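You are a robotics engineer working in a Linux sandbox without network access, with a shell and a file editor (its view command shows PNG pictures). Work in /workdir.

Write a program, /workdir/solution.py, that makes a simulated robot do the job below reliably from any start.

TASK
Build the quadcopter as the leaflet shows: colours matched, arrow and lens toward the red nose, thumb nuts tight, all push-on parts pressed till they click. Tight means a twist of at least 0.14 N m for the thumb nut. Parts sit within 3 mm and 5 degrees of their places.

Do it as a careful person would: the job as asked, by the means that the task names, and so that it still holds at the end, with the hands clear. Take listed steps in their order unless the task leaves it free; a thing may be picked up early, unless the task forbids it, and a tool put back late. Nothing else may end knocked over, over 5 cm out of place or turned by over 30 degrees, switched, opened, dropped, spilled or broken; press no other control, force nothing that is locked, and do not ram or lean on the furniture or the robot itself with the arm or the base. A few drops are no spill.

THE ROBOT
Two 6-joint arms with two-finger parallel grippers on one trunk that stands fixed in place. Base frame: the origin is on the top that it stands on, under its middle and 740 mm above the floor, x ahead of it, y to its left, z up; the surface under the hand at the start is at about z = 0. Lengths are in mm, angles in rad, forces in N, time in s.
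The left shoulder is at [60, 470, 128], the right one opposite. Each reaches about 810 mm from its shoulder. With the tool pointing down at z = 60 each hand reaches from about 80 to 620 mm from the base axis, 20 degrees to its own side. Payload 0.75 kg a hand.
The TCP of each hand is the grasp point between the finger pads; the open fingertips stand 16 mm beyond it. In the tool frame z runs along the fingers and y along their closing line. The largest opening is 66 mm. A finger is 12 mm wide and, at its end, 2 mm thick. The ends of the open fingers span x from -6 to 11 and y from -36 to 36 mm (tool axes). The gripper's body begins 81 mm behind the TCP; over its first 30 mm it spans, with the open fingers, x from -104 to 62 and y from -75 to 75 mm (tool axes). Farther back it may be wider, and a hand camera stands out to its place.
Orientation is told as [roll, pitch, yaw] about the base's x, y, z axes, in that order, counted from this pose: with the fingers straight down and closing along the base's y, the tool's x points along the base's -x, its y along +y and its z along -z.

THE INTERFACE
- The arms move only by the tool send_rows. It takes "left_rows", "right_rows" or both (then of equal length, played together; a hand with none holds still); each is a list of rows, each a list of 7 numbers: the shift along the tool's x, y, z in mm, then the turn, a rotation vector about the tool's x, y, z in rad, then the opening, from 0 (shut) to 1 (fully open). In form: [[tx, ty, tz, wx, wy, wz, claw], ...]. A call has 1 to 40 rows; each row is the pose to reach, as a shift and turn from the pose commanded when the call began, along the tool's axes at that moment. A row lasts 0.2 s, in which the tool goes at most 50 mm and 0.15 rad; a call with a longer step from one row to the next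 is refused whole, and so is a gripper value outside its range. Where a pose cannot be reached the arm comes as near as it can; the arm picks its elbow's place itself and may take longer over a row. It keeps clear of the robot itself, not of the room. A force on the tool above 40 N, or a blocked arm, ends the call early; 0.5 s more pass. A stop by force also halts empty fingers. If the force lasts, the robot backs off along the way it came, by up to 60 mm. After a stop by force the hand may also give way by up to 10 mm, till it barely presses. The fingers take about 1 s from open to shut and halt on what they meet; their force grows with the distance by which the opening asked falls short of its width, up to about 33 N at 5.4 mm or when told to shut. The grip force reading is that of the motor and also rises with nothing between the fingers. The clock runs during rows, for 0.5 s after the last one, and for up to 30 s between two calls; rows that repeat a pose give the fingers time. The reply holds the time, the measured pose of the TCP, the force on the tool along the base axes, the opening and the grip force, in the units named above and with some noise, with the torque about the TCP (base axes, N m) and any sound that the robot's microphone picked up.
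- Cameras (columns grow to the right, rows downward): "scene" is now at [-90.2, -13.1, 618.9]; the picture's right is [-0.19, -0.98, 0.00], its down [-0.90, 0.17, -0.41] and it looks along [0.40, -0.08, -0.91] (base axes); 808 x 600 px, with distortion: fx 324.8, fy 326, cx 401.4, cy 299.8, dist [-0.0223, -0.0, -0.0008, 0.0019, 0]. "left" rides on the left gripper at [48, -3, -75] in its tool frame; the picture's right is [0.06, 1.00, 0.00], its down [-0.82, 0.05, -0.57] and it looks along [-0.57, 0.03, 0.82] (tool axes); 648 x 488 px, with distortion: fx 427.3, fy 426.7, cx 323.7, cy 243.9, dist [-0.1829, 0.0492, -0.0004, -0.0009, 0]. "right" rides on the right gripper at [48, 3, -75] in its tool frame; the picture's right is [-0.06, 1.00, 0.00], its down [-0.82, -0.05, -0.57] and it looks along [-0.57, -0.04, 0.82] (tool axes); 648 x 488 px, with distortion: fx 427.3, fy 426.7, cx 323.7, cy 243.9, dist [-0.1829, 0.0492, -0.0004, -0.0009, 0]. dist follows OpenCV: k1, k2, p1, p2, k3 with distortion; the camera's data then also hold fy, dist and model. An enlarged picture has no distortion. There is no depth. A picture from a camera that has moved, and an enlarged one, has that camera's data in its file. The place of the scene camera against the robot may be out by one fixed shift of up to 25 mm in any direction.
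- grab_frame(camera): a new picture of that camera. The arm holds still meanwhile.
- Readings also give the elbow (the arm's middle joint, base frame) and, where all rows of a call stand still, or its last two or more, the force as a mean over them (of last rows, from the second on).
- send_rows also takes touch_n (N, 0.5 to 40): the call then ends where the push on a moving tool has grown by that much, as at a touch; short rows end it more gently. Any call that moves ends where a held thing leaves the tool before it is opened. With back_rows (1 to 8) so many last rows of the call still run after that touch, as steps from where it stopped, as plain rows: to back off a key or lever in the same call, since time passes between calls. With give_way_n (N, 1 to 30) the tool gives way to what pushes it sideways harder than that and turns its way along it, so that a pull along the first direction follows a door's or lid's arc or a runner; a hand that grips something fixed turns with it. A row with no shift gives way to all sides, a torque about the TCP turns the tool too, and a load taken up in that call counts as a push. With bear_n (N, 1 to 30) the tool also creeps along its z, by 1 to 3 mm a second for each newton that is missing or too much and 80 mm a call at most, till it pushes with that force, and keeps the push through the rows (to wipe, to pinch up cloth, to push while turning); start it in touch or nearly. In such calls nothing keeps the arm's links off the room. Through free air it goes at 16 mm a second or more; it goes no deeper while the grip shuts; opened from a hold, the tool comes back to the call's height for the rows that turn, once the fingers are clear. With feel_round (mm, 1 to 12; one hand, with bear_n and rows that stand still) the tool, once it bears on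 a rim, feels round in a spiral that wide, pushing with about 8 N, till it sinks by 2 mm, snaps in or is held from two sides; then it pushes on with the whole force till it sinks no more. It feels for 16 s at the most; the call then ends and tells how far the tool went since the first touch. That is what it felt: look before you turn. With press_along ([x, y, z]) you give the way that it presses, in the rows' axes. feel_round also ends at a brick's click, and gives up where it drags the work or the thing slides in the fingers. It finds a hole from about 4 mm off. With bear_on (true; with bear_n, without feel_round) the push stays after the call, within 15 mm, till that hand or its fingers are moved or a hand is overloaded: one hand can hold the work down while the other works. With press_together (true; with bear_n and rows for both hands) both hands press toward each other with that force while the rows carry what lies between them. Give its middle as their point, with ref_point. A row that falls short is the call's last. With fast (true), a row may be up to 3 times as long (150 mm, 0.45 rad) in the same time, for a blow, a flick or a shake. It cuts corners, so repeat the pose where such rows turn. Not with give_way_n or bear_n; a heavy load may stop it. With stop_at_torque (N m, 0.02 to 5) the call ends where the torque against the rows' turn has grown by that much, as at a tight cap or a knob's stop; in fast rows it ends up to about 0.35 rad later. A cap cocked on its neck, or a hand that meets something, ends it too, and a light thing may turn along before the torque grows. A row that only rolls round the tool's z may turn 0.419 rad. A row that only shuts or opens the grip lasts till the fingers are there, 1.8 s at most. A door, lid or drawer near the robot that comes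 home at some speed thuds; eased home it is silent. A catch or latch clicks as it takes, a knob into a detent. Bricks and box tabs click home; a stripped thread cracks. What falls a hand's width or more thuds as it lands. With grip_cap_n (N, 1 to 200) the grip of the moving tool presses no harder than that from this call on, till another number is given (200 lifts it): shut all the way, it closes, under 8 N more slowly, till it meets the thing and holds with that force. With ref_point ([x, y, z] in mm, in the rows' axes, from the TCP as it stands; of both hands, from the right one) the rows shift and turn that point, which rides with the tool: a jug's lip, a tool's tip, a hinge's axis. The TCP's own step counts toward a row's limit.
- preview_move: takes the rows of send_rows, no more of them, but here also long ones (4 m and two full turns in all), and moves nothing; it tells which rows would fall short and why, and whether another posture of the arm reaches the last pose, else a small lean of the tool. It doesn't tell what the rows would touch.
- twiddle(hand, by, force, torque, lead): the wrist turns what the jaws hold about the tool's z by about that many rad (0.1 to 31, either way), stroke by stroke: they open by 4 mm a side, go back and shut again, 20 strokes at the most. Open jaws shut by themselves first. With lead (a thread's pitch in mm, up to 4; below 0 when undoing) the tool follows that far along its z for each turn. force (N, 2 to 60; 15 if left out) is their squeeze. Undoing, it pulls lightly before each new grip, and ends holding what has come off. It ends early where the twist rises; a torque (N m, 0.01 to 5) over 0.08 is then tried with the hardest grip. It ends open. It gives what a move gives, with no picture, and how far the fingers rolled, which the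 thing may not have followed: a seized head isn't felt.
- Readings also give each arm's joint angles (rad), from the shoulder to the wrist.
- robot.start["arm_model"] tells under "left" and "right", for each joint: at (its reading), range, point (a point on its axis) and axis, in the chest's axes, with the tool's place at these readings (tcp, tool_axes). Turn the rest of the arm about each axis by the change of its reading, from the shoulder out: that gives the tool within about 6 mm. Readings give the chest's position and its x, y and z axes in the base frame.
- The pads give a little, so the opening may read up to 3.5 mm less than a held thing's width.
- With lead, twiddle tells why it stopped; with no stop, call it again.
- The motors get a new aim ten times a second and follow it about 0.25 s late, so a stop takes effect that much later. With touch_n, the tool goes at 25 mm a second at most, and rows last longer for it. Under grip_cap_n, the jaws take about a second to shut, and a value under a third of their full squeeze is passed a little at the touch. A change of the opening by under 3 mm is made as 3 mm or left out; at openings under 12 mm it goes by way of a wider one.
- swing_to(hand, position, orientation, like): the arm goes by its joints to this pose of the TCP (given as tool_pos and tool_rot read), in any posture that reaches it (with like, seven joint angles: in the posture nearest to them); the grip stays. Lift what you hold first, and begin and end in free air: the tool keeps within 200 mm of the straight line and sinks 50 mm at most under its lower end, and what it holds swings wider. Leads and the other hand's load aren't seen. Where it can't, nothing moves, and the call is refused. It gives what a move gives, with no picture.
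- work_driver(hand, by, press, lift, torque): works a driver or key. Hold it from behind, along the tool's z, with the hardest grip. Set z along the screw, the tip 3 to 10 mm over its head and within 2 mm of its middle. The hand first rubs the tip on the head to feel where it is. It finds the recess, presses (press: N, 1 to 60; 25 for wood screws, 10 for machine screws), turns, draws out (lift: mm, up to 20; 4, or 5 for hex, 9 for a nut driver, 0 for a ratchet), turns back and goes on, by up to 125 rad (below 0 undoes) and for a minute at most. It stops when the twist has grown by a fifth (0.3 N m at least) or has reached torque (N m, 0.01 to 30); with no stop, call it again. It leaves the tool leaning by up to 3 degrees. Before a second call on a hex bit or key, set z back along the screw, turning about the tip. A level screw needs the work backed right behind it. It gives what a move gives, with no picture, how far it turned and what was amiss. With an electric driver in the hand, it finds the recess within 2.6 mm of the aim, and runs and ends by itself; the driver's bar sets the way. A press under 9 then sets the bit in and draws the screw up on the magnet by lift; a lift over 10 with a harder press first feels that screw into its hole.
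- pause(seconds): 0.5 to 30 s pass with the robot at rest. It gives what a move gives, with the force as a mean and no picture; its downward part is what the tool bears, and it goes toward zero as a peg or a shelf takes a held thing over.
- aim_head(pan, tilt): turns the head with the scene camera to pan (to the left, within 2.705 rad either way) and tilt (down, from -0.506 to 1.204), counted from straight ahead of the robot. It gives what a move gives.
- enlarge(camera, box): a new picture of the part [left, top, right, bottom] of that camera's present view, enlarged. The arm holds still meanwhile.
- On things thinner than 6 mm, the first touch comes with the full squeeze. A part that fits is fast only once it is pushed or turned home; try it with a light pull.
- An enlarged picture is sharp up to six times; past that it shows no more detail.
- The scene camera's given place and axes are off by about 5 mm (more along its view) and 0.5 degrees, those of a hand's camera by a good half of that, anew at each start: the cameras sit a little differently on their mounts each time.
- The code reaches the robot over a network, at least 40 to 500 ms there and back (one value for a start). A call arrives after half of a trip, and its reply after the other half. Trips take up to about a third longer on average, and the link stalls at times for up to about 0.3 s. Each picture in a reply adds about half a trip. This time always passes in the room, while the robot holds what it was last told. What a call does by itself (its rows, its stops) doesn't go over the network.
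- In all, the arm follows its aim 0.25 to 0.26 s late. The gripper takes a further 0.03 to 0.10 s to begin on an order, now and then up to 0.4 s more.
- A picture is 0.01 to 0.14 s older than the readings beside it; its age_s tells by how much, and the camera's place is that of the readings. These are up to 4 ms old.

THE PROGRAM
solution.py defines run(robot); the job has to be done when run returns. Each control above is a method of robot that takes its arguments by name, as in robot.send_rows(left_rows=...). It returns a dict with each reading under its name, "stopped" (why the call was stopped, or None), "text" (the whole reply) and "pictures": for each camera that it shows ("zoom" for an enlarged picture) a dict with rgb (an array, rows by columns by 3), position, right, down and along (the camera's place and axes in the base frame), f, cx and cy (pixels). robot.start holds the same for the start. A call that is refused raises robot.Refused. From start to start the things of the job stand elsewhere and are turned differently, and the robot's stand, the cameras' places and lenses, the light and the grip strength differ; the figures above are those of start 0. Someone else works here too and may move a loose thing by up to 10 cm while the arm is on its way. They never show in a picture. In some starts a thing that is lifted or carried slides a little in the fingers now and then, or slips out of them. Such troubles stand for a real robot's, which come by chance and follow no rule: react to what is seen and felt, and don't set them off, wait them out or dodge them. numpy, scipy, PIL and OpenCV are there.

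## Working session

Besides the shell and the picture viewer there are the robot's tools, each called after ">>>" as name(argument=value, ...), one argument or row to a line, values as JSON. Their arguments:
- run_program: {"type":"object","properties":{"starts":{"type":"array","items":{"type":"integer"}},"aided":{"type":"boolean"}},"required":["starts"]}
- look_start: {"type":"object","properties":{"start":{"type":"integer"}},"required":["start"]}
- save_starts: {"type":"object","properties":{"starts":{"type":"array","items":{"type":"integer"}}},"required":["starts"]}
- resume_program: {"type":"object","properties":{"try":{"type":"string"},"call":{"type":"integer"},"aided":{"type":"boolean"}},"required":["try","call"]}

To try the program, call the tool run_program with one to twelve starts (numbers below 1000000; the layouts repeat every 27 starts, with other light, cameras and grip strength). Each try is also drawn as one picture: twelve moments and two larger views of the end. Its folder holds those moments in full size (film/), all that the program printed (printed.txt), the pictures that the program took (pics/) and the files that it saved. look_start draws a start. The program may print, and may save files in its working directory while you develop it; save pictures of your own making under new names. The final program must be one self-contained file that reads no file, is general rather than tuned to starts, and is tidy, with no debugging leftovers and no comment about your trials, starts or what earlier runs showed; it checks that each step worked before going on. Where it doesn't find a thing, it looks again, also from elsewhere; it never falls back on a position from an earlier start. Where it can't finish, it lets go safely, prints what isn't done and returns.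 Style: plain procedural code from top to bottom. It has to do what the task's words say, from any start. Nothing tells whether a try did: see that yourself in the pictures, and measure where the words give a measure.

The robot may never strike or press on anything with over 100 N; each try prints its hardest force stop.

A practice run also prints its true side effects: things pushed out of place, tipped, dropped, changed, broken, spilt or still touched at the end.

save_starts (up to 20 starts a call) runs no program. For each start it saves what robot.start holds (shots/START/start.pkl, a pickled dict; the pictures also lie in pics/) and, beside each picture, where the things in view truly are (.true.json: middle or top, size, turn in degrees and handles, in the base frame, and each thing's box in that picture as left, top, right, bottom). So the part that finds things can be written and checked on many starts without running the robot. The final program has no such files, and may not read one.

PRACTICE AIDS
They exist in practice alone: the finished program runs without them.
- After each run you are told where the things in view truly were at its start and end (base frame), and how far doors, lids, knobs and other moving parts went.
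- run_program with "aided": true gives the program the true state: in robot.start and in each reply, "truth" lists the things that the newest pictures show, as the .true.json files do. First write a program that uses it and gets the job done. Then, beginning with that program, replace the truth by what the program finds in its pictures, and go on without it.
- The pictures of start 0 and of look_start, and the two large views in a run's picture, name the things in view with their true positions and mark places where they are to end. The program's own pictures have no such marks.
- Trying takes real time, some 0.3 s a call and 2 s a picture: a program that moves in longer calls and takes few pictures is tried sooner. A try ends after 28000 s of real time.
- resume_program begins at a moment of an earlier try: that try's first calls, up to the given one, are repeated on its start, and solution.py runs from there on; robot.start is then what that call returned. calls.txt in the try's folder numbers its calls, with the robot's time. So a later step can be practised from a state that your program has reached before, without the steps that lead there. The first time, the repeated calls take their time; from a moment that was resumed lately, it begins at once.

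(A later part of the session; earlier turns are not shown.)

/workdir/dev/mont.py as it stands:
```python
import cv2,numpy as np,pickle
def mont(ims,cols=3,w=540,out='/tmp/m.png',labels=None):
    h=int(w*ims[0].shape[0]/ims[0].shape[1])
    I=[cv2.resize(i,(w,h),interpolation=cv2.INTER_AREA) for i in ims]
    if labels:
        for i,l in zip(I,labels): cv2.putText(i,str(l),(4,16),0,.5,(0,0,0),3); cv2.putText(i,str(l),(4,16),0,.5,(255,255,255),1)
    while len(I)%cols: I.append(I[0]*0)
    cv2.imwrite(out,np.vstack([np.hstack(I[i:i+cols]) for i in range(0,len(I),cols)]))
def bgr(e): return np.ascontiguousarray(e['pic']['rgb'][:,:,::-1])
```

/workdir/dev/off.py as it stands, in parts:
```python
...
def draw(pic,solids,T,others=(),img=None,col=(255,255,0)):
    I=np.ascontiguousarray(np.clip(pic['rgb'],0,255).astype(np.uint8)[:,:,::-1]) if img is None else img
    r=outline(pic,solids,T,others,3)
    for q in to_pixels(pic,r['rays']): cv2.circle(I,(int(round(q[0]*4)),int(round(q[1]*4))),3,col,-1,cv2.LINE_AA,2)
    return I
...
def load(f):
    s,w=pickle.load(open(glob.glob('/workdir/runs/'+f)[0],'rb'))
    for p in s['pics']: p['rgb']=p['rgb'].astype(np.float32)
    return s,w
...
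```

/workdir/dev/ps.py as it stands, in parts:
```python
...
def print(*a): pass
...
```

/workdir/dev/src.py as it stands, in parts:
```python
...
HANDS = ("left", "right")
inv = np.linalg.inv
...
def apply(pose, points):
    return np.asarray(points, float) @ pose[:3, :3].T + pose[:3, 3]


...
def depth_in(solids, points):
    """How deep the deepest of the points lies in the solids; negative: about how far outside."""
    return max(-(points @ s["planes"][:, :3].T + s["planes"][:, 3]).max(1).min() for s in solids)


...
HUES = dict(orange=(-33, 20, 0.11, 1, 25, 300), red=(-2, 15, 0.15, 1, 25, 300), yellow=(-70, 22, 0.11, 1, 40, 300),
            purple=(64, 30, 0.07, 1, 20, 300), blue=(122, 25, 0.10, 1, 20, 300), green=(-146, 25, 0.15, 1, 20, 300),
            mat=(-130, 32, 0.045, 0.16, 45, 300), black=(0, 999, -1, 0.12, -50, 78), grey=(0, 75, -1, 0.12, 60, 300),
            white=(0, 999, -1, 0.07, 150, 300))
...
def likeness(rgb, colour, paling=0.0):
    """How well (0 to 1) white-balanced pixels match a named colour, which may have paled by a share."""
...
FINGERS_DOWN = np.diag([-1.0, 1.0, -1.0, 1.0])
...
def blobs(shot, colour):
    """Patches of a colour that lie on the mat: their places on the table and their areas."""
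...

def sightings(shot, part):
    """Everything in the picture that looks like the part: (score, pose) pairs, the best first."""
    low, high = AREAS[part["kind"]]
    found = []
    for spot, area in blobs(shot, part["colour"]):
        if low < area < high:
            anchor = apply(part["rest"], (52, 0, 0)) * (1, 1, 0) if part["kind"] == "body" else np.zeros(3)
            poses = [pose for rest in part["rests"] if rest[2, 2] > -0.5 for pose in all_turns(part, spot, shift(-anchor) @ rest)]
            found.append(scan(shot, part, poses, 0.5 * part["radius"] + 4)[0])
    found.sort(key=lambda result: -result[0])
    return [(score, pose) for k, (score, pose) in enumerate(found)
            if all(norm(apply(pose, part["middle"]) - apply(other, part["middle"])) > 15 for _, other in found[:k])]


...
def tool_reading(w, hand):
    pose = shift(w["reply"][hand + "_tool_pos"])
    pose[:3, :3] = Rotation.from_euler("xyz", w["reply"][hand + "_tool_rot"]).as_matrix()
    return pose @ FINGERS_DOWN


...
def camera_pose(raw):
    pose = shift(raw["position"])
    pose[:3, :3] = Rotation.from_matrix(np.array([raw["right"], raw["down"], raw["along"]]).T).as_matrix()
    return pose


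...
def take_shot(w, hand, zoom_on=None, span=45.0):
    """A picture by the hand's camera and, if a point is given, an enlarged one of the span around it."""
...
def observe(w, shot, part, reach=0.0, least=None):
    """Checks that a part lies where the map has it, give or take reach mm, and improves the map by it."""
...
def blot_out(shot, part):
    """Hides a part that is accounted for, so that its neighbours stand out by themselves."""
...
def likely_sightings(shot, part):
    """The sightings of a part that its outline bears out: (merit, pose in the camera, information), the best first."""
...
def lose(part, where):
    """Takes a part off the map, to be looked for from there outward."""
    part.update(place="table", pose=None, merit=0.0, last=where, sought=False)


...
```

View /tmp/m.png

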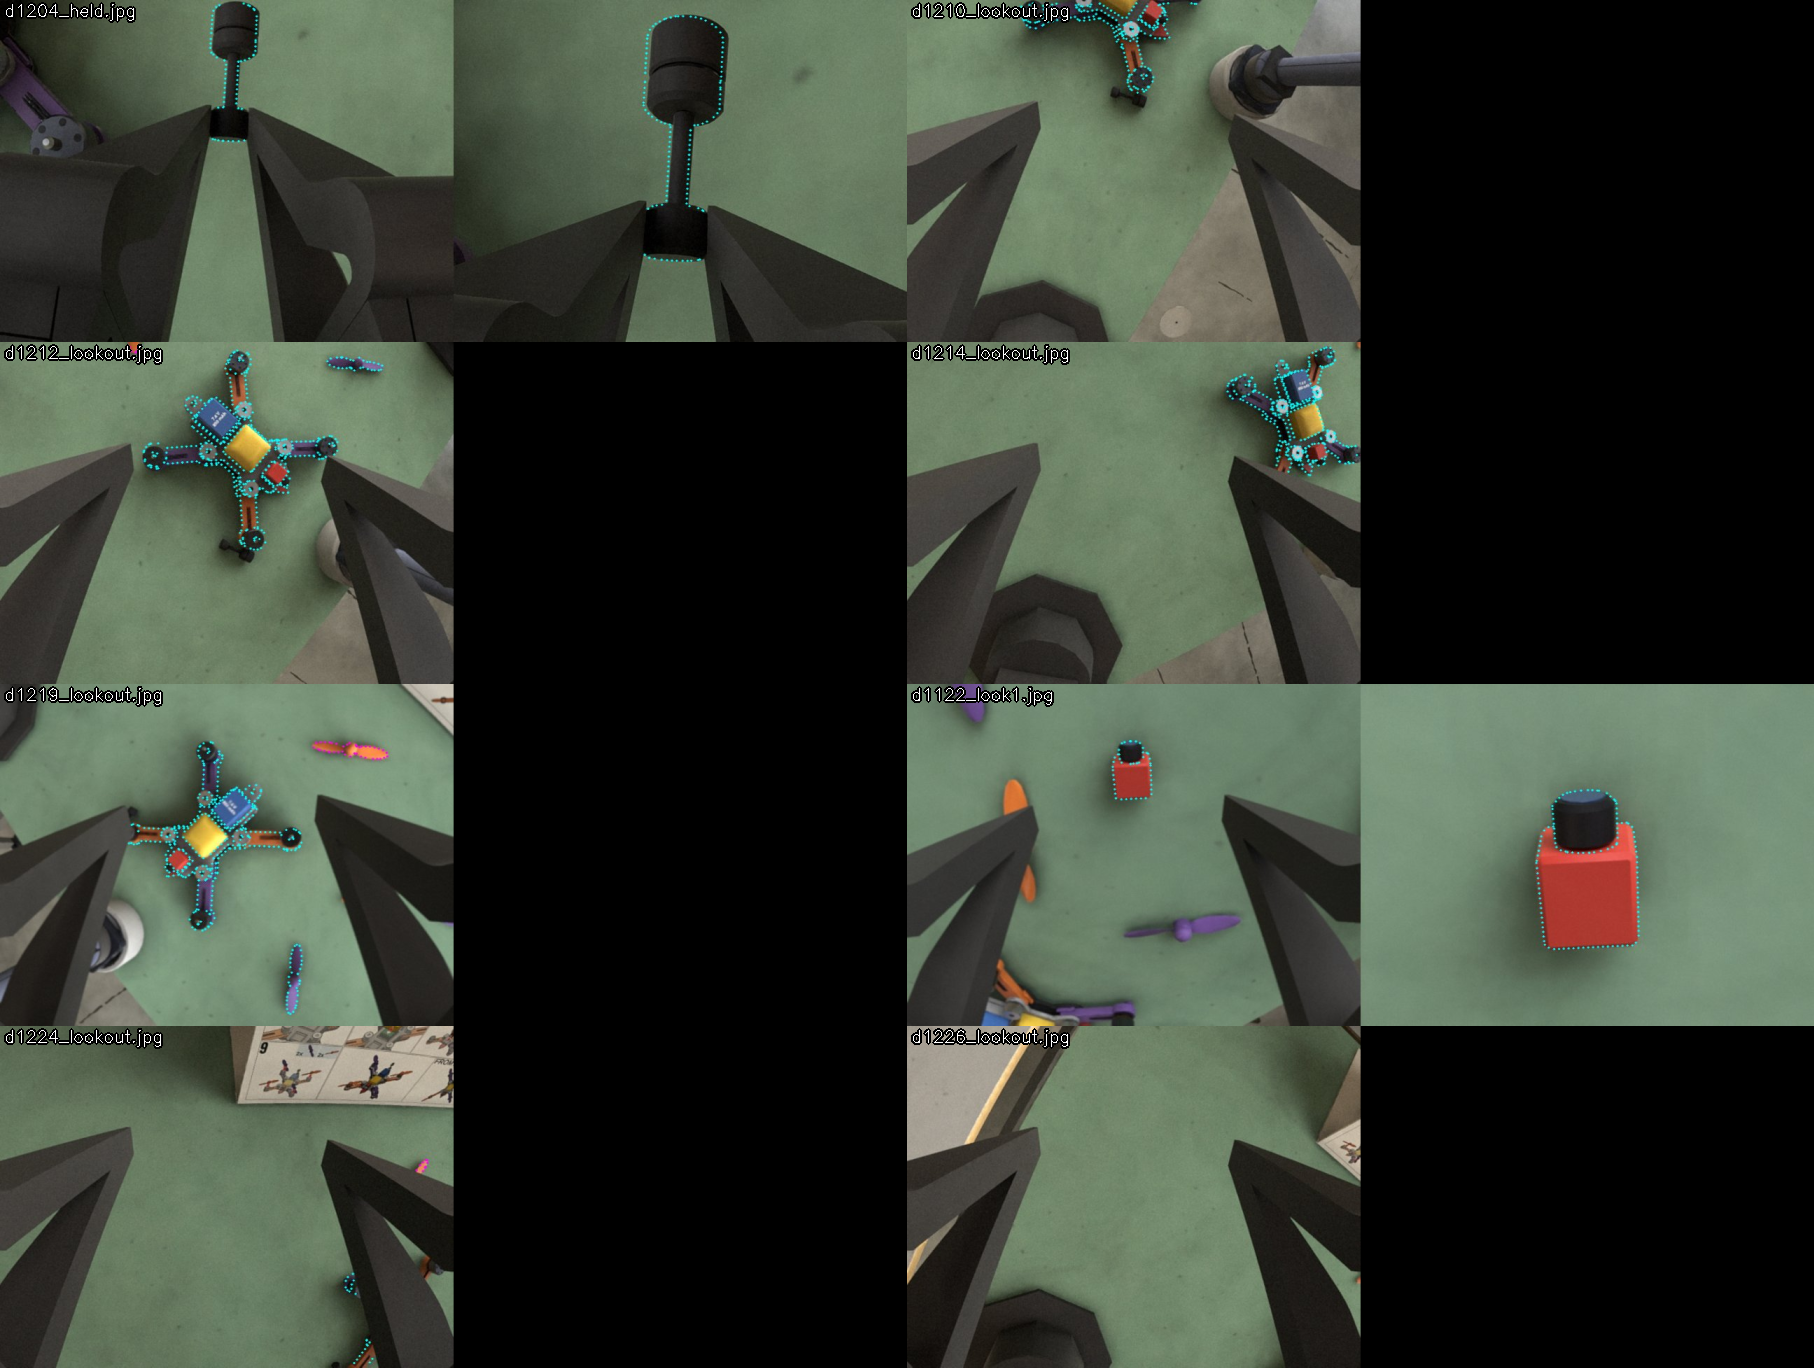

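```bash
cd /workdir/dev; ls ../runs/056_start89/pics | head -5; ls ../runs/056_start89/pics | wc -l; ls ../runs/056_start89/pics | grep -E "^12[01]"; ls *.py | tr '\n' ' '; cat ../runs/056_start89/pics/$(ls ../runs/056_start89/pics | grep json | tail -1) | head -c 900; grep -c . ../runs/056_start89/calls.txt
```

```text
000_left.json
000_left.png
000_right.json
000_right.png
000_scene.json
648
1200_right.json
1200_right.png
1201_zoom.json
1201_zoom.png
1204_right.json
1204_right.png
1207_right.json
1207_right.png
1208_zoom.json
1208_zoom.png
ba.py bun.py bun1.py bun2.py cal1.py cal2.py cal3.py dbg.py det1.py det2.py e1.py e10.py e11.py e12.py e2.py e20.py e21.py e22.py e3.py e4.py e5.py e6.py e7.py e8.py e9.py ed.py fing.py fr.py fr2.py fr3.py ini.py kin1.py lay.py lf.py mont.py off.py pm.py ps.py ps2.py pv1.py pv2.py pv3.py pv4.py pv5.py rep.py rests.py src.py stats.py sv1.py sv2.py sv3.py t1.py t2.py t3.py t50.py t51.py t52.py t53.py t54.py t55.py v.py x0.py x1.py x10.py x10b.py x11.py x11b.py x12.py x12b.py x13.py x13b.py x14.py x14b.py x15.py x15b.py x16.py x16b.py x17.py x17b.py x2.py x20.py x21.py x22.py x23.py x24.py x3.py x4.py x5.py x6.py x7.py x8.py x8b.py x9.py x9b.py xlib.py {"position": [202.2, 74.3, 131.9], "right": [0.8211, -0.5708, -0.0114], "down": [-0.4411, -0.6469, 0.6221], "along": [-0.3624, -0.5058, -0.7828], "f": 427.3, "cx": 323.7, "cy": 243.9, "fy": 426.7, "dist": [-0.1829, 0.0492, -0.0004, -0.0009, 0], "model": "radial", "age_s": 0.044}1540
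```

```bash
cd /workdir/runs; grep -H "slipped" */printed.txt | sed 's/.printed.txt//' | awk -F: '{print $1, $3}' | tail -60
```

```text
049_start37  the body slipped out of the fingers
049_start43  the deck slipped out of the fingers
049_start43  the battery slipped out of the fingers
049_start53  the purple arm slipped out of the fingers
049_start6  the orange arm slipped out of the fingers
054_start79  the purple arm slipped out of the fingers
056_start85  the orange arm slipped out of the fingers
056_start88  the orange arm slipped out of the fingers
056_start89  the purple arm slipped out of the fingers
056_start89  the antenna slipped out of the fingers
```

```bash
cd /workdir/dev; cat rests.py; cat x21.py x22.py x24.py; ls ../runs/056_start89/pics | sort -n | grep png | tail -130 | head -24 | tr '\n' ' '; sed -n 1200,1216p ../runs/056_start89/calls.txt
```

```text
exec(open('off.py').read())
def com(part):
    m=0;c=0
    for s in part['solids']:
        h=ConvexHull(s['points']); v=h.volume*(2.5 if part['kind']=='arm' and s['colour']=='black' else 1); m+=v; c=c+v*s['points'].mean(0)
    return c/m
rng=np.random.default_rng(0)
for part in [PARTS[i] for i in (0,1,3,4,5,6,7,8,9,10,11)]:
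    P=np.vstack([s['points'] for s in part['solids']]); P=P[ConvexHull(P).vertices]; c=com(part); pl=np.unique(ConvexHull(P).equations.round(5),axis=0)
    h=-(pl[:,:3]@c+pl[:,3]); feet=c+h[:,None]*pl[:,:3]
    st=(feet@pl[:,:3].T+pl[:,3]).max(1)<1e-3
    print(part['kind'],part['colour'],'com',c)
    seen=[]
    for n,hh in sorted(zip(pl[st,:3].tolist(),h[st]),key=lambda t:t[0][2]):
        n=np.array(n); a=unit(np.cross(n,[.3,.5,.8])); b=np.cross(n,a)
        # tipping margin: smallest angle at which the height stops rising
        mar=[]
        for t in np.arange(16)*PI/8:
            ang=np.arange(0,1.2,.02); D=np.cos(ang)[:,None]*n+np.sin(ang)[:,None]*(np.cos(t)*a+np.sin(t)*b); H=((P-c)@D.T).max(0)
            k=np.argmax(np.r_[np.diff(H)<-1e-3,True]); mar.append(H[k]-H[0])
        key=(round(n[2],2),round(hh,1))
        if key in seen and part['kind'] in('nut','antenna','canopy','controller','deck','body'): continue
        seen.append(key)
        if min(mar)>.04 or part['kind'] in('nut','antenna','propeller'): print('   down',n,'h',round(hh,1),'barrier',round(min(mar),2), 'tilt', round(np.degrees(np.arccos(-n[2]))))
def run(robot):
    robot = Proxy(robot)
    w = restore(robot, RESUME)
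    try: do_step(w, 'nut', 0)
    except Setback as e: say('SETBACK', e)
def truth_near(p, r=70):
    return [(t['name'], t['centre'], 'tilt', t.get('tilt'), t['yaw']) for t in DBG.get('truth', []) if norm(np.array(t['centre'])[:2] - p[:2]) < r]
def run(robot):
    robot = Proxy(robot); w = new_world(robot); survey(w); w['site'] = choose_site(w)
    rng = np.random.default_rng(int(abs(robot.start['left_tool_pos'][0] * 10)))
    for kind in ('nut', 'camera', 'propeller', 'nut', 'arm', 'camera', 'nut'):
        try:
            cands = [(takings(height_maps(w, p), p, p['pose'], False), p) for p in w['parts'] if p['kind'] == kind and p['pose'] is not None and is_upright(p['pose'])]
            ways, part = min([c for c in cands if c[0]], key=lambda c: c[0][0][0] + rng.uniform(0, 2))
            _, hand, hold = ways[0]
            pick(w, hand, part, hold)
            tool = true_tool(w, hand); maps = height_maps(w)
            goals = []
            for spot in free_spots(w, maps, part, tool[:3, 3], [hand], dict.fromkeys(HANDS, 0)):
                for yaw in range(8):
                    for s in (1, -1):
                        tilt = turn(s * 0.85, 0, 0) if kind != 'camera' or rng.uniform() < .5 else turn(0, s * 0.85, 0)
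                        g = shift(spot + rng.uniform(30, 65) * UP) @ turn(0, 0, yaw * PI / 4) @ tilt @ shift(-part['middle']) @ inv(part['grip'])
                        goals.append((pose_cost(maps, hand, g, hand_points(66)) + rng.uniform(0, 2), g))
            g = min(goals, key=lambda g: g[0])[1]
            travel(w, hand, g)
            set_jaws(w, hand, 66); w['robot'].pause(seconds=2)
            say('##### DROPPED', name_of(part), apply(g @ part['grip'], part['middle']))
            checkpoint(w, 'setback')
        except Setback as e: say('SETBACK in drop', e)
        shaken = True
        for attempt in range(8):
            try:
                if shaken: recover(w); shaken = False
                for p in w['parts']:
                    if p['pose'] is None and (not p['sought'] or alike(p, part)): search(w, p)
                tipped = [p for p in w['parts'] if p['kind'] == kind and p['pose'] is not None and not is_upright(p['pose'])]
                if not tipped: break
                p = tipped[0]
                say('##### TIPPED', name_of(p), 'down', -p['pose'][2, :3], middle_of(p), truth_near(middle_of(p), 30))
                carry(w, p, relay_plans(w, height_maps(w, p), p, goals_of(w, p)))
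            except (Setback, robot.Refused) as e:
                say('SETBACK', e); shaken = True
        if part['pose'] is not None:
            try:
                ways = takings(height_maps(w, part), part, part['pose'], True)
                _, hand, hold = ways[0]; make_room_for(w, hand)
                travel(w, hand, overlook(w, hand, part, part['pose'] @ hold), FULL_OPENING)
                shot = look_at(w, hand, part); dbg_pic(shot, 'end', [(part['solids'], part['pose'])]); dump(w, shot, 'end')
                say('##### END', name_of(part), 'down', -part['pose'][2, :3], middle_of(part), truth_near(middle_of(part), 30))
            except (Setback, IndexError) as e: say('SETBACK at end', e)
        else: say('##### END lost', name_of(part))
    finish(w)

def run(robot):
    robot = Proxy(robot)
    w = new_world(robot)
    w["free"][:] = 1
    maps = height_maps(w)
    for hand in HANDS: bend_elbow(w, hand)
    hand = "right"
    park(w, "left")
    rng = np.random.default_rng(0)
    out = []
    for group in range(2):
        travel(w, hand, station(hand, 0.5 if group == 0 else 1.1, 260 if group == 0 else 380, 150))
        n = 0
        while n < (450 if group == 0 else 250):
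            c = SHOULDER[hand][:2] if group == 0 else np.array(POLE)
            r, a = (rng.uniform(110, 240), rng.uniform(-0.3, 1.6)) if group == 0 else (rng.uniform(60, 190), rng.uniform(-1.6, 0.6))
            tip = np.r_[c + r * np.array([np.cos(a), np.sin(a)]), rng.uniform(2, 30)]
            lean = rng.choice([0, 0.17, -0.17, 0.35, -0.35, 0.55, -0.55]); cant = rng.choice([0, 0, 0, 0.14, -0.14, 0.28, -0.28])
            tool = shift(tip) @ turn(0, 0, rng.uniform(-PI, PI)) @ turn(cant, lean, 0) @ FINGERS_DOWN @ shift(-TIP)
            if pose_cost(maps, hand, tool, hand_points(45)) == np.inf: continue
            n += 1
            j0, j1 = joints_for(hand, w["aim"][hand]), joints_for(hand, shift(0, 0, 100) @ tool)
            aims = [links(hand, j0 + (j1 - j0) * t)[6] for t in (0.25, 0.5, 0.75, 1)] + [tool]
            back = inv(w["aim"][hand])
            rows = [[*(back @ aim)[:3, 3].tolist(), *turn_of(back @ aim).tolist(), 0.7] for aim in aims]
            try: text = robot.r.preview_move(right_rows=rows)["text"]
            except robot.Refused as e: text = 'REFUSED ' + str(e)
            out.append((group, tool, text))
    pickle.dump(out, open('preview.pkl', 'wb'))
1121_zoom.png 1140_right.png 1141_zoom.png 1143_right.png 1144_zoom.png 1147_right.png 1148_zoom.png 1156_right.png 1157_zoom.png 1160_right.png 1163_right.png 1164_zoom.png 1183_right.png 1184_zoom.png 1186_right.png 1187_zoom.png 1190_right.png 1191_zoom.png 1200_right.png 1201_zoom.png 1204_right.png 1207_right.png 1208_zoom.png 1226_right.png 1200 1758.9 s send_rows
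1201 1760.2 s send_rows
1202 1761.4 s send_rows
1203 1761.5 s grab_frame
1204 1761.8 s enlarge
1205 1764.1 s send_rows
1206 1765.2 s send_rows
1207 1768.0 s send_rows
1208 1772.9 s send_rows
1209 1776.4 s send_rows
1210 1776.5 s grab_frame
1211 1778.4 s send_rows
1212 1778.5 s grab_frame
1213 1781.2 s send_rows
1214 1781.3 s grab_frame
1215 1786.6 s send_rows
1216 1789.0 s send_rows
```

```bash
cd /workdir/dev; python rests.py 2>&1 | head -120
```

```text
body red com [5.26 0.   5.95]
   down [ 0. -0. -1.] h 5.9 barrier 42.98 tilt 0
   down [-1.  0.  0.] h 52.7 barrier 0.78 tilt 90
   down [-0. -1. -0.] h 47.5 barrier 0.17 tilt 90
   down [ 0.76 -0.65  0.  ] h 57.9 barrier 0.07 tilt 90
   down [-1.    0.    0.05] h 52.7 barrier 0.54 tilt 93
   down [-0.   -1.    0.05] h 47.5 barrier 0.22 tilt 93
   down [-0. -0.  1.] h 22.9 barrier 25.89 tilt 180
arm orange com [51.08  0.   12.74]
   down [-0.12 -0.   -0.99] h 19.8 barrier 1.54 tilt 7
   down [-0.05 -0.66 -0.75] h 18.1 barrier 0.81 tilt 41
   down [-0.05  0.66 -0.75] h 18.1 barrier 0.36 tilt 41
   down [ 0.99 -0.16  0.07] h 24.5 barrier 0.05 tilt 94
   down [-0.07 -1.    0.07] h 13.1 barrier 5.79 tilt 94
   down [-0.07  1.    0.07] h 13.1 barrier 5.94 tilt 94
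   down [-0.23 -0.67  0.71] h 16.9 barrier 0.48 tilt 135
   down [-0.23  0.67  0.71] h 16.9 barrier 0.26 tilt 135
   down [-0.25 -0.56  0.79] h 16.8 barrier 0.93 tilt 142
   down [-0.25  0.56  0.79] h 16.8 barrier 0.3 tilt 142
   down [-0.36  0.    0.93] h 18.5 barrier 0.62 tilt 159
deck grey com [-10.58  -0.     2.38]
   down [ 0. -0. -1.] h 2.4 barrier 41.93 tilt 0
   down [-0. -1.  0.] h 43.6 barrier 0.06 tilt 90
   down [ 1. -0. -0.] h 70.6 barrier 0.17 tilt 90
   down [1.   0.   0.02] h 70.6 barrier 0.23 tilt 91
   down [ 0.07 -0.    1.  ] h 10.5 barrier 31.14 tilt 176
nut top com [-0.    0.    7.14]
   down [ 0. -0. -1.] h 7.1 barrier 2.78 tilt 0
   down [-0.73 -0.12 -0.68] h 9.9 barrier 0.02 tilt 47
   down [-0.99 -0.16 -0.  ] h 9.6 barrier 0.2 tilt 90
   down [-0.  0.  1.] h 5.9 barrier 5.39 tilt 180
controller green com [0.   0.   6.62]
   down [-0. -0. -1.] h 6.6 barrier 11.14 tilt 0
   down [-1.  0.  0.] h 15.0 barrier 1.93 tilt 90
   down [0. 0. 1.] h 6.7 barrier 11.32 tilt 180
canopy yellow com [ 0.    0.   17.65]
   down [-0. -0. -1.] h 17.7 barrier 11.68 tilt 0
   down [0. 0. 1.] h 6.5 barrier 14.29 tilt 180
battery blue com [ 0.  0. 13.]
   down [ 0.  0. -1.] h 13.0 barrier 7.66 tilt 0
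   down [-0.   -0.71 -0.71] h 18.4 barrier 0.25 tilt 45
   down [ 0.    0.71 -0.71] h 18.4 barrier 0.05 tilt 45
   down [-1.  0. -0.] h 20.0 barrier 3.85 tilt 90
   down [ 0. -1.  0.] h 15.0 barrier 3.96 tilt 90
   down [-0.  1. -0.] h 15.0 barrier 3.96 tilt 90
   down [ 1. -0.  0.] h 20.0 barrier 3.85 tilt 90
   down [-0.   -0.71  0.71] h 18.4 barrier 0.05 tilt 135
   down [0.   0.71 0.71] h 18.4 barrier 0.25 tilt 135
   down [-0. -0.  1.] h 13.0 barrier 7.66 tilt 180
camera red com [ 1.8   0.   11.34]
   down [ 0. -0. -1.] h 11.3 barrier 2.66 tilt 0
   down [ 0.65  0.   -0.76] h 13.2 barrier 0.51 tilt 40
   down [-0.71 -0.   -0.71] h 15.5 barrier 0.13 tilt 45
   down [-1.  0.  0.] h 11.8 barrier 3.82 tilt 90
   down [-0. -1. -0.] h 10.0 barrier 4.09 tilt 90
   down [-0.  1. -0.] h 10.0 barrier 4.09 tilt 90
   down [ 1. -0. -0.] h 17.4 barrier 0.13 tilt 90
   down [-0.71  0.    0.71] h 15.0 barrier 0.09 tilt 135
   down [0.   0.71 0.71] h 13.8 barrier 0.13 tilt 135
   down [-0.  0.  1.] h 10.7 barrier 3.78 tilt 180
antenna black com [-0.    0.   18.64]
   down [-0.  0. -1.] h 18.6 barrier 1.4 tilt 0
   down [-0.99 -0.16  0.04] h 7.7 barrier 0.18 tilt 92
   down [ 0. -0.  1.] h 27.4 barrier 0.58 tilt 180
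propeller orange com [ 0.    0.   10.17]
   down [-0. -0. -1.] h 10.2 barrier 2.39 tilt 0
   down [-0.    1.    0.02] h 7.5 barrier 0.02 tilt 91
   down [ 0.   -1.    0.02] h 7.5 barrier 0.02 tilt 91
   down [-0.04  0.99  0.16] h 7.5 barrier 0.02 tilt 99
   down [ 0.04 -0.99  0.16] h 7.5 barrier 0.02 tilt 99
   down [-0.01 -0.99  0.16] h 7.5 barrier 0.53 tilt 99
   down [0.01 0.99 0.16] h 7.5 barrier 0.0 tilt 99
   down [-0.12  0.76  0.63] h 7.9 barrier 0.08 tilt 129
   down [ 0.12 -0.76  0.63] h 7.9 barrier 0.07 tilt 129
   down [-0.12 -0.77  0.63] h 7.9 barrier 0.07 tilt 129
   down [0.12 0.77 0.63] h 7.9 barrier 0.08 tilt 129
   down [-0.2  -0.03  0.98] h 7.5 barrier 0.01 tilt 169
   down [-0.2   0.03  0.98] h 7.5 barrier 0.0 tilt 169
   down [-0.18 -0.09  0.98] h 7.5 barrier 0.01 tilt 169
   down [-0.18  0.09  0.98] h 7.5 barrier 0.01 tilt 169
   down [-0.14 -0.14  0.98] h 7.5 barrier 0.0 tilt 169
   down [-0.14  0.14  0.98] h 7.5 barrier 0.01 tilt 169
   down [-0.09 -0.18  0.98] h 7.5 barrier 0.01 tilt 169
   down [-0.09  0.18  0.98] h 7.5 barrier 0.01 tilt 169
   down [-0.03 -0.2   0.98] h 7.5 barrier 0.01 tilt 169
   down [-0.03  0.2   0.98] h 7.5 barrier 0.0 tilt 169
   down [ 0.03 -0.2   0.98] h 7.5 barrier 0.0 tilt 169
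   down [0.03 0.2  0.98] h 7.5 barrier 0.01 tilt 169
   down [ 0.09 -0.18  0.98] h 7.5 barrier 0.01 tilt 169
   down [0.09 0.18 0.98] h 7.5 barrier 0.01 tilt 169
   down [ 0.14 -0.14  0.98] h 7.5 barrier 0.01 tilt 169
   down [0.14 0.14 0.98] h 7.5 barrier 0.01 tilt 169
   down [ 0.18 -0.09  0.98] h 7.5 barrier 0.0 tilt 169
   down [0.18 0.09 0.98] h 7.5 barrier 0.01 tilt 169
   down [ 0.2  -0.03  0.98] h 7.5 barrier 0.01 tilt 169
   down [0.2  0.03 0.98] h 7.5 barrier 0.01 tilt 169
   down [ 0. -0.  1.] h 7.6 barrier 0.02 tilt 180
propeller purple com [ 0.    0.   10.17]
   down [-0.  0. -1.] h 10.2 barrier 2.43 tilt 0
   down [-0.   -1.    0.02] h 7.5 barrier 0.02 tilt 91
   down [0.   1.   0.02] h 7.5 barrier 0.02 tilt 91
   down [-0.04 -0.99  0.16] h 7.5 barrier 0.56 tilt 99
   down [0.04 0.99 0.16] h 7.5 barrier 0.02 tilt 99
   down [-0.01  0.99  0.16] h 7.5 barrier 0.0 tilt 99
   down [ 0.01 -0.99  0.16] h 7.5 barrier 0.0 tilt 99
   down [-0.12 -0.76  0.63] h 7.9 barrier 0.08 tilt 129
   down [0.12 0.76 0.63] h 7.9 barrier 0.09 tilt 129
   down [-0.12  0.77  0.63] h 7.9 barrier 0.07 tilt 129
   down [ 0.12 -0.77  0.63] h 7.9 barrier 0.07 tilt 129
   down [-0.2  -0.03  0.98] h 7.5 barrier 0.01 tilt 169
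   down [-0.2   0.03  0.98] h 7.5 barrier 0.0 tilt 169
   down [-0.18 -0.09  0.98] h 7.5 barrier 0.01 tilt 169
   down [-0.18  0.09  0.98] h 7.5 barrier 0.01 tilt 169
   down [-0.14 -0.14  0.98] h 7.5 barrier 0.0 tilt 169
   down [-0.14  0.14  0.98] h 7.5 barrier 0.01 tilt 169
   down [-0.09 -0.18  0.98] h 7.5 barrier 0.01 tilt 169
   down [-0.09  0.18  0.98] h 7.5 barrier 0.01 tilt 169
   down [-0.03 -0.2   0.98] h 7.5 barrier 0.01 tilt 169
   down [-0.03  0.2   0.98] h 7.5 barrier 0.0 tilt 169
   down [ 0.03 -0.2   0.98] h 7.5 barrier 0.0 tilt 169
```

```bash
cd /workdir/runs; for R in $(grep -l "slipped" */printed.txt | cut -d/ -f1); do echo "== $R"; awk '/closed/{n++} /left the tool/{print "  pick", n, substr($0,1,60)} /STOP/{print "     ", substr($0,1,70)} /slipped/{print "     ", $0}' $R/dbg.txt | grep -A2 "pick" | grep -v "^--" | cut -c1-120; done; echo; for R in 04[5-9]* 05[246]*; do awk -v R=$R '/ grip .* change/{l=$0; sub(/.*change \[/,"",l); sub(/\].*/,"",l); split(l,a," "); d=sqrt(a[1]^2+a[2]^2+a[3]^2); r=sqrt(a[4]^2+a[5]^2+a[6]^2); if(d>3.5||r>9) print R, substr($0,1,130)}' $R/dbg.txt; done 2>/dev/null | head -70
```

```text
== 049_start37
  pick 2 [96] send_rows TEXT stopped in row 14 (right hand): the held
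      [96]    STOP right [233.1, -83.5, 143.0] [0.011, 0.009, 2.501] [0.4, 1
      [96] SETBACK arm 0 the body slipped out of the fingers
== 049_start43
  pick 7 [302] send_rows TEXT stopped in row 3 (left hand): the held 
      [302]    STOP left [520.8, 272.8, 61.9] [-0.019, -0.018, -2.171] [7.4,
      [302] SETBACK deck None the deck slipped out of the fingers
  pick 15 [1110] send_rows TEXT stopped in row 3 (left hand): the held
      [1110]    STOP left [172.1, 180.9, 70.4] [0.028, 0.017, 0.019] [-1.0, 
      [1110] SETBACK battery None the battery slipped out of the fingers
== 049_start53
  pick 5 [201] send_rows TEXT stopped in row 3 (left hand): the held 
      [201]    STOP left [244.8, 388.1, 67.9] [0.044, -0.273, 1.745] [1.1, -
      [201] SETBACK arm 2 the purple arm slipped out of the fingers
== 049_start6
  pick 10 [368] send_rows TEXT stopped in row 3 (left hand): the held 
      [368]    STOP left [319.2, 354.8, 67.2] [-0.061, 0.27, -0.021] [2.1, 0
      [368] SETBACK arm 3 the orange arm slipped out of the fingers
== 054_start79
  pick 6 [247] send_rows TEXT stopped in row 3 (left hand): the held 
      [247]    STOP left [244.1, 367.7, 66.4] [-0.016, 0.124, -1.3] [1.0, -1
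      [247] SETBACK arm 2 the purple arm slipped out of the fingers
== 056_start85
  pick 2 [78] send_rows TEXT stopped in row 3 (left hand): the held t
      [78]    STOP left [306.4, 85.3, 63.8] [0.002, -0.101, 1.526] [-0.9, 0.
      [78] SETBACK arm 0 the orange arm slipped out of the fingers
== 056_start88
  pick 7 [356] send_rows TEXT stopped in row 5 (left hand): the held 
      [356]    STOP left [235.5, 177.2, 156.0] [0.007, 0.255, 0.815] [1.0, -
      [356] SETBACK arm 3 the orange arm slipped out of the fingers
== 056_start89
  pick 5 [199] send_rows TEXT stopped in row 3 (left hand): the held 
      [199]    STOP left [205.5, 388.8, 65.9] [0.035, 0.291, -1.41] [2.2, -2
      [199] SETBACK arm 2 the purple arm slipped out of the fingers
  pick 17 [1205] send_rows TEXT stopped in row 5 (left hand): the held
      [1205]    STOP left [250.1, 195.1, 139.5] [0.126, 0.567, 0.061] [2.1, 
      [1205] SETBACK antenna None the antenna slipped out of the fingers

045_start10 [1003] grip controller q 0.85 1 change [ 0.13 -0.    3.85  0.02  1.29 -0.09] open 29.1
045_start10 [1355] grip antenna q 0.2 15 change [-2.76  0.47 14.49 -0.95 -6.39 -0.06] open 12.6
045_start12 [1199] grip antenna q 0.54 1 change [ 3.1   0.21 -2.04 -0.23  3.08 -0.21] open 12.5
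045_start16 [720] grip nut q 0.56 1 change [ -1.9   -0.06  -1.14  -0.06 -11.76  -0.02] open 18.2
045_start16 [1112] grip battery q 0.45 15 change [ -8.32   0.84   6.95   0.37 -13.15  -0.32] open 28.9
045_start17 [1147] grip battery q 0.74 1 change [-3.95 -0.84  4.3  -0.32 -1.74 -0.21] open 28.9
045_start9 [1108] grip antenna q 0.53 15 change [16.4   0.12  9.16  0.03 26.55  0.03] open 12.4
047_start19 [234] grip purple arm q 0.59 1 change [ 4.02  0.1  -8.28 -0.17 23.8   0.24] open 16.8
047_start19 [1288] grip battery q 0.48 1 change [-3.2  -0.82  4.2  -0.16 -0.12 -0.07] open 28.8
047_start24 [1197] grip antenna q 0.4 15 change [14.24 -0.01  7.01  0.03 21.81  0.02] open 12.5
047_start55 [1147] grip battery q 0.47 1 change [-3.31 -1.08  2.95 -0.26 -5.31  0.11] open 29.0
047_start55 [1151] grip battery q 0.56 1 change [ 3.2   1.02 -2.8   0.25  4.95 -0.12] open 29.0
047_start60 [159] grip antenna q 0.45 15 change [ 1.98  0.17  2.93 -0.05  4.57 -0.04] open 12.5
049_start37 [1201] grip battery q 0.62 1 change [-1.45 -1.11  3.48 -0.4   5.24 -0.27] open 28.8
049_start40 [997] grip battery q 0.46 1 change [ 4.46 -0.04 -3.03 -0.03 11.97 -0.05] open 28.8
049_start40 [1051] grip battery q 0.57 1 change [ -4.74   0.06   2.92   0.02 -13.08   0.05] open 28.8
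049_start43 [376] grip nut q 0.58 1 change [-0.12  0.    4.04 -0.03 -1.45  0.  ] open 18.2
049_start43 [1135] grip battery q 0.62 1 change [ 0.7   0.01  3.99 -0.06  2.03  0.01] open 28.8
049_start52 [1111] grip battery q 0.72 1 change [-3.61 -1.11  4.57 -0.41  0.27 -0.13] open 28.9
049_start53 [1041] grip camera q 0.61 1 change [-1.69 -0.06  3.51  0.14 -4.02 -0.24] open 18.8
052_start64 [1477] grip orange propeller q 0.37 15 change [-2.27  0.64  4.78  0.28 -3.34 -0.49] open 14.0
052_start69 [1159] grip battery q 0.45 1 change [ 2.96  0.46 -2.1   0.2   5.5   0.31] open 29.1
052_start69 [1180] grip battery q 0.69 15 change [-2.89 -0.43  2.01 -0.21 -5.22 -0.34] open 29.1
052_start69 [1259] grip antenna q 0.88 1 change [-3.85  0.17  4.52 -0.1  -9.38  0.1 ] open 13.6
052_start71 [1222] grip battery q 0.57 1 change [-3.7  -0.87  4.22 -0.31 -1.1  -0.19] open 28.8
054_start73 [1215] grip battery q 0.67 1 change [-3.52 -1.    4.14 -0.28 -0.04 -0.08] open 29.0
054_start74 [1203] grip camera q 0.63 1 change [-2.27 -0.14  6.88  0.3  -3.1  -0.21] open 19.0
054_start76 [943] grip controller q 0.88 1 change [ 0.05 -0.06  4.51  0.04  0.21  0.  ] open 28.8
054_start76 [1041] grip canopy q 0.85 1 change [ 0.04 -0.    3.71  0.02  0.13 -0.02] open 40.9
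054_start78 [75] grip body q 0.74 1 change [-0.33  0.07  3.5  -0.   -2.37 -0.13] open 59.2
054_start81 [1052] grip battery q 0.76 1 change [ 0.36 -0.03  3.67  0.08  0.7   0.14] open 29.0
056_start86 [134] grip purple arm q 0.61 1 change [-0.06 -0.01 -2.46  0.13 -9.38  0.02] open 16.8
056_start88 [321] grip purple arm q 0.48 1 change [ -1.    -0.02   2.06   0.03 -10.22  -0.02] open 16.8
056_start90 [1133] grip battery q 0.76 1 change [-1.12 -0.04  4.33 -0.03 -1.15 -0.27] open 28.8
056_start92 [1192] grip battery q 0.47 1 change [-1.66 -1.    0.88 -0.46 -9.22 -0.13] open 28.8
056_start95 [135] grip body q 0.74 1 change [ 0.62 -0.01  3.96 -0.07  4.13 -0.07] open 59.0
056_start95 [233] grip orange arm q 0.77 1 change [-0.43 -0.09 -3.54 -0.02 -8.21  0.25] open 16.8
```

```bash
cd /workdir/runs/056_start89; ls pics | grep png | sort -n | tail -112 | tr '\n' ' '; echo; grep -cE "grab_frame|enlarge" calls.txt; grep -E "grab_frame|enlarge" calls.txt | awk '{print $1}' | tail -112 | tr '\n' ' '
```

```text
1200_right.png 1201_zoom.png 1204_right.png 1207_right.png 1208_zoom.png 1226_right.png 1227_right.png 1228_zoom.png 1250_right.png 1251_zoom.png 1254_left.png 1255_zoom.png 1258_left.png 1259_zoom.png 1270_left.png 1271_zoom.png 1277_left.png 1279_left.png 1281_left.png 1286_right.png 1291_left.png 1293_left.png 1298_right.png 1303_left.png 1309_right.png 1311_right.png 1313_right.png 1315_right.png 1320_left.png 1322_left.png 1324_left.png 1326_left.png 1331_right.png 1336_left.png 1339_right.png 1343_left.png 1349_right.png 1351_right.png 1353_right.png 1355_right.png 1360_left.png 1362_left.png 1364_left.png 1366_left.png 1371_right.png 1376_left.png 1381_right.png 1386_left.png 1392_right.png 1394_right.png 1396_right.png 1398_right.png 1403_left.png 1405_left.png 1407_left.png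 1409_left.png 1414_right.png 1419_left.png 1424_right.png 1429_left.png 1434_right.png 1436_right.png 1438_right.png 1441_right.png 1446_left.png 1448_left.png 1450_left.png 1452_left.png 1457_right.png 1462_left.png 1467_right.png 1472_left.png 1477_right.png 1479_right.png 1481_right.png 1483_right.png 1489_left.png 1491_left.png 1493_left.png 1495_left.png 1500_right.png 1505_left.png 1510_right.png 1515_left.png 1520_right.png 1522_right.png 1524_right.png 1526_right.png 1531_left.png 1533_left.png 1535_left.png 1537_left.png 1543_right.png 1548_left.png 1553_right.png 1558_left.png 1563_right.png 1565_right.png 1567_right.png 1569_right.png 1574_left.png 1576_left.png 1578_left.png 1580_left.png 1585_right.png 1590_left.png 1596_right.png 1601_left.png 1606_right.png 1608_right.png 1610_right.png 1612_right.png 
321
1134 1135 1138 1141 1142 1160 1161 1162 1184 1185 1188 1189 1192 1193 1203 1204 1210 1212 1214 1219 1224 1226 1231 1236 1241 1243 1245 1247 1252 1254 1256 1258 1263 1268 1271 1275 1280 1282 1284 1286 1291 1293 1295 1297 1302 1307 1312 1317 1322 1324 1326 1328 1333 1335 1337 1339 1344 1349 1354 1359 1364 1366 1368 1370 1375 1377 1379 1381 1386 1391 1396 1401 1406 1408 1410 1412 1417 1419 1421 1423 1428 1433 1438 1443 1448 1450 1452 1454 1459 1461 1463 1465 1470 1475 1480 1485 1490 1492 1494 1496 1501 1503 1505 1507 1512 1517 1522 1527 1532 1534 1536 1538 
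```

```bash
cd /workdir/dev; cat >> off.py <<'E'

def replay_shot(run, ck, name, opening=65.9):
    """rebuild a shot from a saved picture and a checkpoint"""
    R='/workdir/runs/'+run; _,w=pickle.load(open(glob.glob(R+'/'+ck)[0],'rb')); hand=name.split('_')[1]
    def raw(n):
        d=json.load(open(f'{R}/pics/{n}.json')); d['rgb']=cv2.imread(f'{R}/pics/{n}.png')[:,:,::-1]; return d
    r=raw(name); side=-1 if hand=='left' else 1
    r0=raw('000_'+hand)
    import re
    nominal=NOMINAL(R,hand,r0)
    reading=camera_pose(r)@nominal
    w['reply']=dict(w['reply']); w['reply'][hand+'_tool_pos']=reading[:3,3]; w['reply'][hand+'_tool_rot']=Rotation.from_matrix((reading@FINGERS_DOWN)[:3,:3]).as_euler('xyz'); w['reply'][hand+'_opening']=opening
    class Rb:
        def grab_frame(s,camera): return dict(pictures={camera:r})
    w['robot']=Rb()
    return take_shot(w,hand),w
def NOMINAL(R,hand,r0):
    s=pickle.load(open(glob.glob('/workdir/shots/*/start.pkl')[0],'rb'))
    return inv(camera_pose(s['pictures'][hand]))@tool_reading(dict(reply=s),hand)
E
cat > t60.py <<'E'
exec(open('off.py').read())
for n in ('1277_left','1279_left','1320_left','1322_left','1324_left'):
    shot,w=replay_shot('056_start89','ck1205*',n)
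    part=[p for p in w['parts'] if p['kind']=='antenna'][0]
    w['held']['left']=None; lose(part,np.zeros(3)); 
    print(n,'body seen',observe(w,dict(shot),w['body']) if 0 else '')
    blot_out(shot,w['body'])
    print(' blobs',[(s[:2].round(),round(a)) for s,a in blobs(shot,'black')])
    print(' sightings',[(round(s,2),apply(p,part['middle']).round()) for s,p in sightings(shot,part)])
    for m,seen,_ in likely_sightings(shot,part):
        pose=shot['camera']@seen; print('  likely',round(m,2),apply(pose,part['middle']),depth_in(w['body']['solids'],apply(inv(w['body']['pose'])@pose,[part['middle']])))
E
python t60.py
```

```text
1277_left body seen 
 blobs [(array([137., -35.]), 656), (array([207.,  81.]), 4655), (array([-39., -38.]), 11063), (array([ 90., 414.]), 9797)]
 sightings [(0.63, array([135., -29.,  23.]))]
1279_left body seen 
 blobs [(array([  62., -362.]), 1783), (array([ 159., -210.]), 327), (array([270.,  36.]), 375), (array([141., -36.]), 667), (array([197.,  84.]), 4930), (array([147.,  29.]), 297), (array([ 4., 48.]), 2148)]
 sightings [(0.66, array([142., -35.,  23.])), (0.45, array([270.,  39.,  23.])), (0.44, array([151.,  26.,  23.])), (0.11, array([ 143., -207.,    8.]))]
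1320_left body seen 
 blobs [(array([270.,  40.]), 73), (array([196.,  83.]), 5285), (array([-51., -44.]), 13965), (array([150.,  34.]), 334), (array([ 84., 411.]), 9577)]
 sightings [(0.46, array([157.,  57.,   8.]))]
1322_left body seen 
 blobs [(array([288., -45.]), 118), (array([273.,  35.]), 362), (array([238.,  79.]), 2625), (array([133., -43.]), 234)]
 sightings [(0.38, array([262.,  59.,   8.])), (0.33, array([125., -63.,   8.])), (0.24, array([290., -58.,   8.]))]
1324_left body seen 
 blobs [(array([  68., -366.]), 2313), (array([ 161., -211.]), 326), (array([274., -34.]), 401), (array([270.,  37.]), 374), (array([142., -36.]), 659), (array([200.,  79.]), 5400), (array([148.,  29.]), 285), (array([-2., 37.]), 2793)]
 sightings [(0.64, array([142., -32.,  23.])), (0.51, array([272.,  39.,  23.])), (0.45, array([274., -29.,  23.])), (0.37, array([152.,  24.,  23.])), (0.11, array([ 144., -212.,    8.]))]
```

```bash
cd /workdir/dev; cat > t60.py <<'E'
exec(open('off.py').read())
I=[]
for n in ('1277_left','1279_left'):
    shot,w=replay_shot('056_start89','ck1205*',n)
    print(shot['tool'][:3,3], w['body']['pose'][:3,3])
    I.append(draw(shot['pics'][0],w['body']['solids'],inv(shot['camera'])@w['body']['pose']))
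cv2.imwrite('/tmp/m.png',np.hstack(I))
E
python t60.py; cat ../runs/056_start89/pics/1277_left.json; grep -E "^\[(1209|1211)\]" ../runs/056_start89/moves.txt
```

```text
[136.47 196.09 299.47] [209.89   2.84   0.21]
[230.8   98.29 293.2 ] [209.89   2.84   0.21]
{"position": [151.1, 204.0, 387.9], "right": [-0.8312, -0.5229, 0.1893], "down": [-0.5255, 0.8498, 0.0398], "along": [-0.1817, -0.0663, -0.9812], "f": 427.3, "cx": 323.7, "cy": 243.9, "fy": 426.7, "dist": [-0.1829, 0.0492, -0.0004, -0.0009, 0], "model": "radial", "age_s": 0.022}[1209] follow look_out l tip [140.23 184.23 288.36] dq [ 3. -3.  6.  0. -2.  4.] F [1.1, -6.1, 4.9] T [0.29, -0.04, 0.05] open 65.9
[1211] follow look_out l tip [236.64  87.42 281.85] dq [-3. -3. 11.  6. -6. -9.] F [-4.4, 7.4, -4.4] T [0.26, 0.04, 0.02] open 65.9
```

View /tmp/m.png

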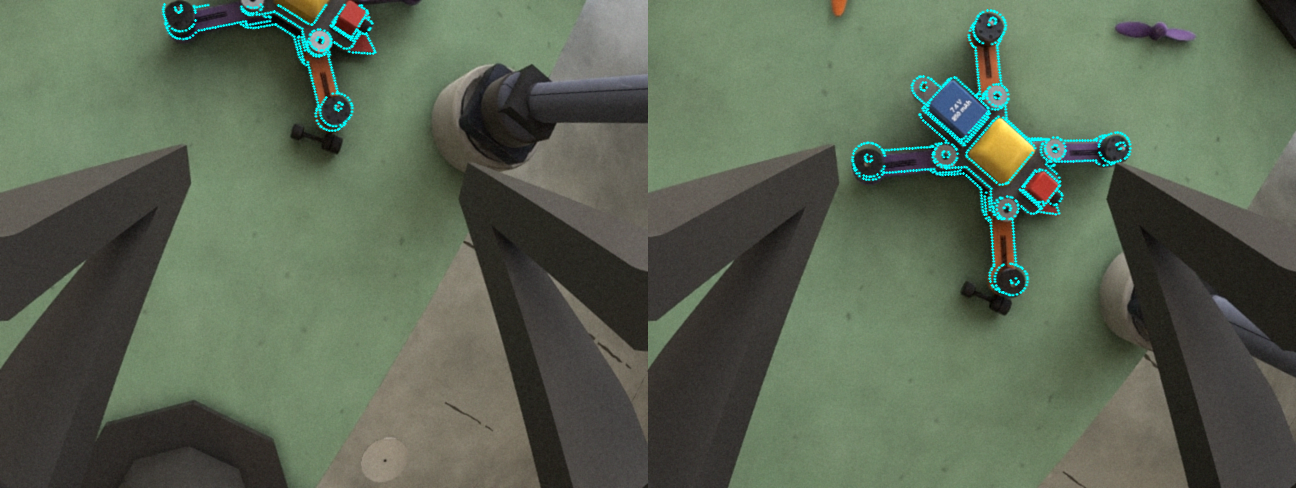

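```bash
cd /workdir/dev; python - <<'E'
s=open('off.py').read()
s=s.replace("    w['robot']=Rb()\n","    w['robot']=Rb(); w['held']=dict.fromkeys(HANDS)\n")
open('off.py','w').write(s)
E
cat > t60.py <<'E'
exec(open('off.py').read())
old_maps=colour_maps
def new_maps(rgb, colours):
    mat = likeness(rgb, "mat")
    black = likeness(rgb, "black")
    plain = dict(hole=black, black=black*(1-mat), vague=0.5 + 0 * mat, side=0.7 - 0.4 * mat, steel=0.7 - 0.4 * mat)
    return {c: 2 * (plain[c] if c in plain else likeness(rgb, c) if c in HUES else 1 - mat).astype(np.float32) - 1 for c in colours}
for colour_maps in (old_maps,new_maps):
  for n in ('1277_left','1279_left','1320_left','1322_left','1324_left'):
    shot,w=replay_shot('056_start89','ck1205*',n)
    part=[p for p in w['parts'] if p['kind']=='antenna'][0]
    lose(part,np.zeros(3)); 
    blot_out(shot,w['body'])
    print(n,' blobs',[(s[:2].round(),round(a)) for s,a in blobs(shot,'black')])
    print(' sightings',[(round(s,2),apply(p,part['middle']).round()) for s,p in sightings(shot,part)])
    for m,seen,_ in likely_sightings(shot,part):
        pose=shot['camera']@seen; print('  likely',round(m,2),apply(pose,part['middle']),depth_in(w['body']['solids'],apply(inv(w['body']['pose'])@pose,[part['middle']])))
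E
python t60.py | sed 's/array//g'
```

```text
1277_left  blobs [(([137., -34.]), 698), (([197.,  84.]), 5355), (([147.,  30.]), 392), (([-39., -38.]), 11063), (([ 90., 414.]), 9797)]
 sightings [(0.65, ([137., -27.,  23.])), (0.41, ([143.,  21.,   8.]))]
1279_left  blobs [(([  62., -362.]), 1783), (([ 159., -210.]), 327), (([278., -38.]), 403), (([270.,  36.]), 375), (([141., -36.]), 667), (([199.,  80.]), 5589), (([147.,  29.]), 297), (([ 4., 48.]), 2148)]
 sightings [(0.66, ([142., -35.,  23.])), (0.45, ([270.,  39.,  23.])), (0.44, ([278., -37.,  23.])), (0.44, ([151.,  26.,  23.])), (0.11, ([ 143., -207.,    8.]))]
1320_left  blobs [(([270.,  40.]), 73), (([138., -26.]), 450), (([196.,  83.]), 5285), (([-51., -44.]), 13965), (([146.,  30.]), 457), (([ 84., 411.]), 9577)]
 sightings [(0.49, ([137., -10.,   8.])), (0.44, ([143.,  19.,   8.]))]
1322_left  blobs [(([288., -45.]), 118), (([273.,  35.]), 362), (([238.,  79.]), 2625), (([133., -43.]), 234)]
 sightings [(0.38, ([262.,  59.,   8.])), (0.33, ([125., -63.,   8.])), (0.24, ([290., -58.,   8.]))]
1324_left  blobs [(([  68., -366.]), 2313), (([ 161., -211.]), 326), (([276., -37.]), 489), (([270.,  37.]), 374), (([142., -36.]), 659), (([200.,  79.]), 5400), (([148.,  29.]), 285), (([-2., 37.]), 2793)]
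 sightings [(0.64, ([142., -32.,  23.])), (0.51, ([277., -36.,  23.])), (0.51, ([272.,  39.,  23.])), (0.37, ([152.,  24.,  23.])), (0.11, ([ 144., -212.,    8.]))]
1277_left  blobs [(([220.,  64.]), 735), (([151.,  27.]), 194), (([-43., -44.]), 10429), (([131., 105.]), 633), (([ 90., 414.]), 9663)]
 sightings [(0.65, ([133., 105.,   8.])), (0.25, ([144.,  17.,   8.])), (0.15, ([241.,  57.,   8.]))]
  likely 0.25 [131.92 103.93   4.17] -10.629102553127382
1279_left  blobs [(([  62., -371.]), 1192), (([ 164., -209.]), 143), (([221.,  61.]), 722), (([133., 104.]), 606), (([ 3., 38.]), 1044)]
 sightings [(0.62, ([133., 106.,   8.])), (0.31, ([  72., -384.,    8.])), (0.14, ([237.,  53.,   8.])), (0.07, ([-15.,  28.,   8.])), (0.01, ([ 165., -182.,    8.]))]
1320_left  blobs [(([225.,  64.]), 690), (([-56., -55.]), 12822), (([152.,  28.]), 179), (([131., 105.]), 585), (([ 84., 411.]), 9448)]
 sightings [(0.65, ([132., 105.,   8.])), (0.25, ([145.,  19.,   8.])), (0.16, ([240.,  57.,   8.]))]
1322_left  blobs [(([240.,  66.]), 570)]
 sightings [(0.19, ([259.,  73.,   8.]))]
1324_left  blobs [(([  69., -374.]), 1673), (([ 166., -209.]), 167), (([217.,  59.]), 653), (([-7., 27.]), 1863), (([133., 104.]), 569)]
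 sightings [(0.65, ([133., 106.,   8.])), (0.12, ([225.,  46.,   8.])), (0.0, ([ 167., -181.,    8.]))]
```

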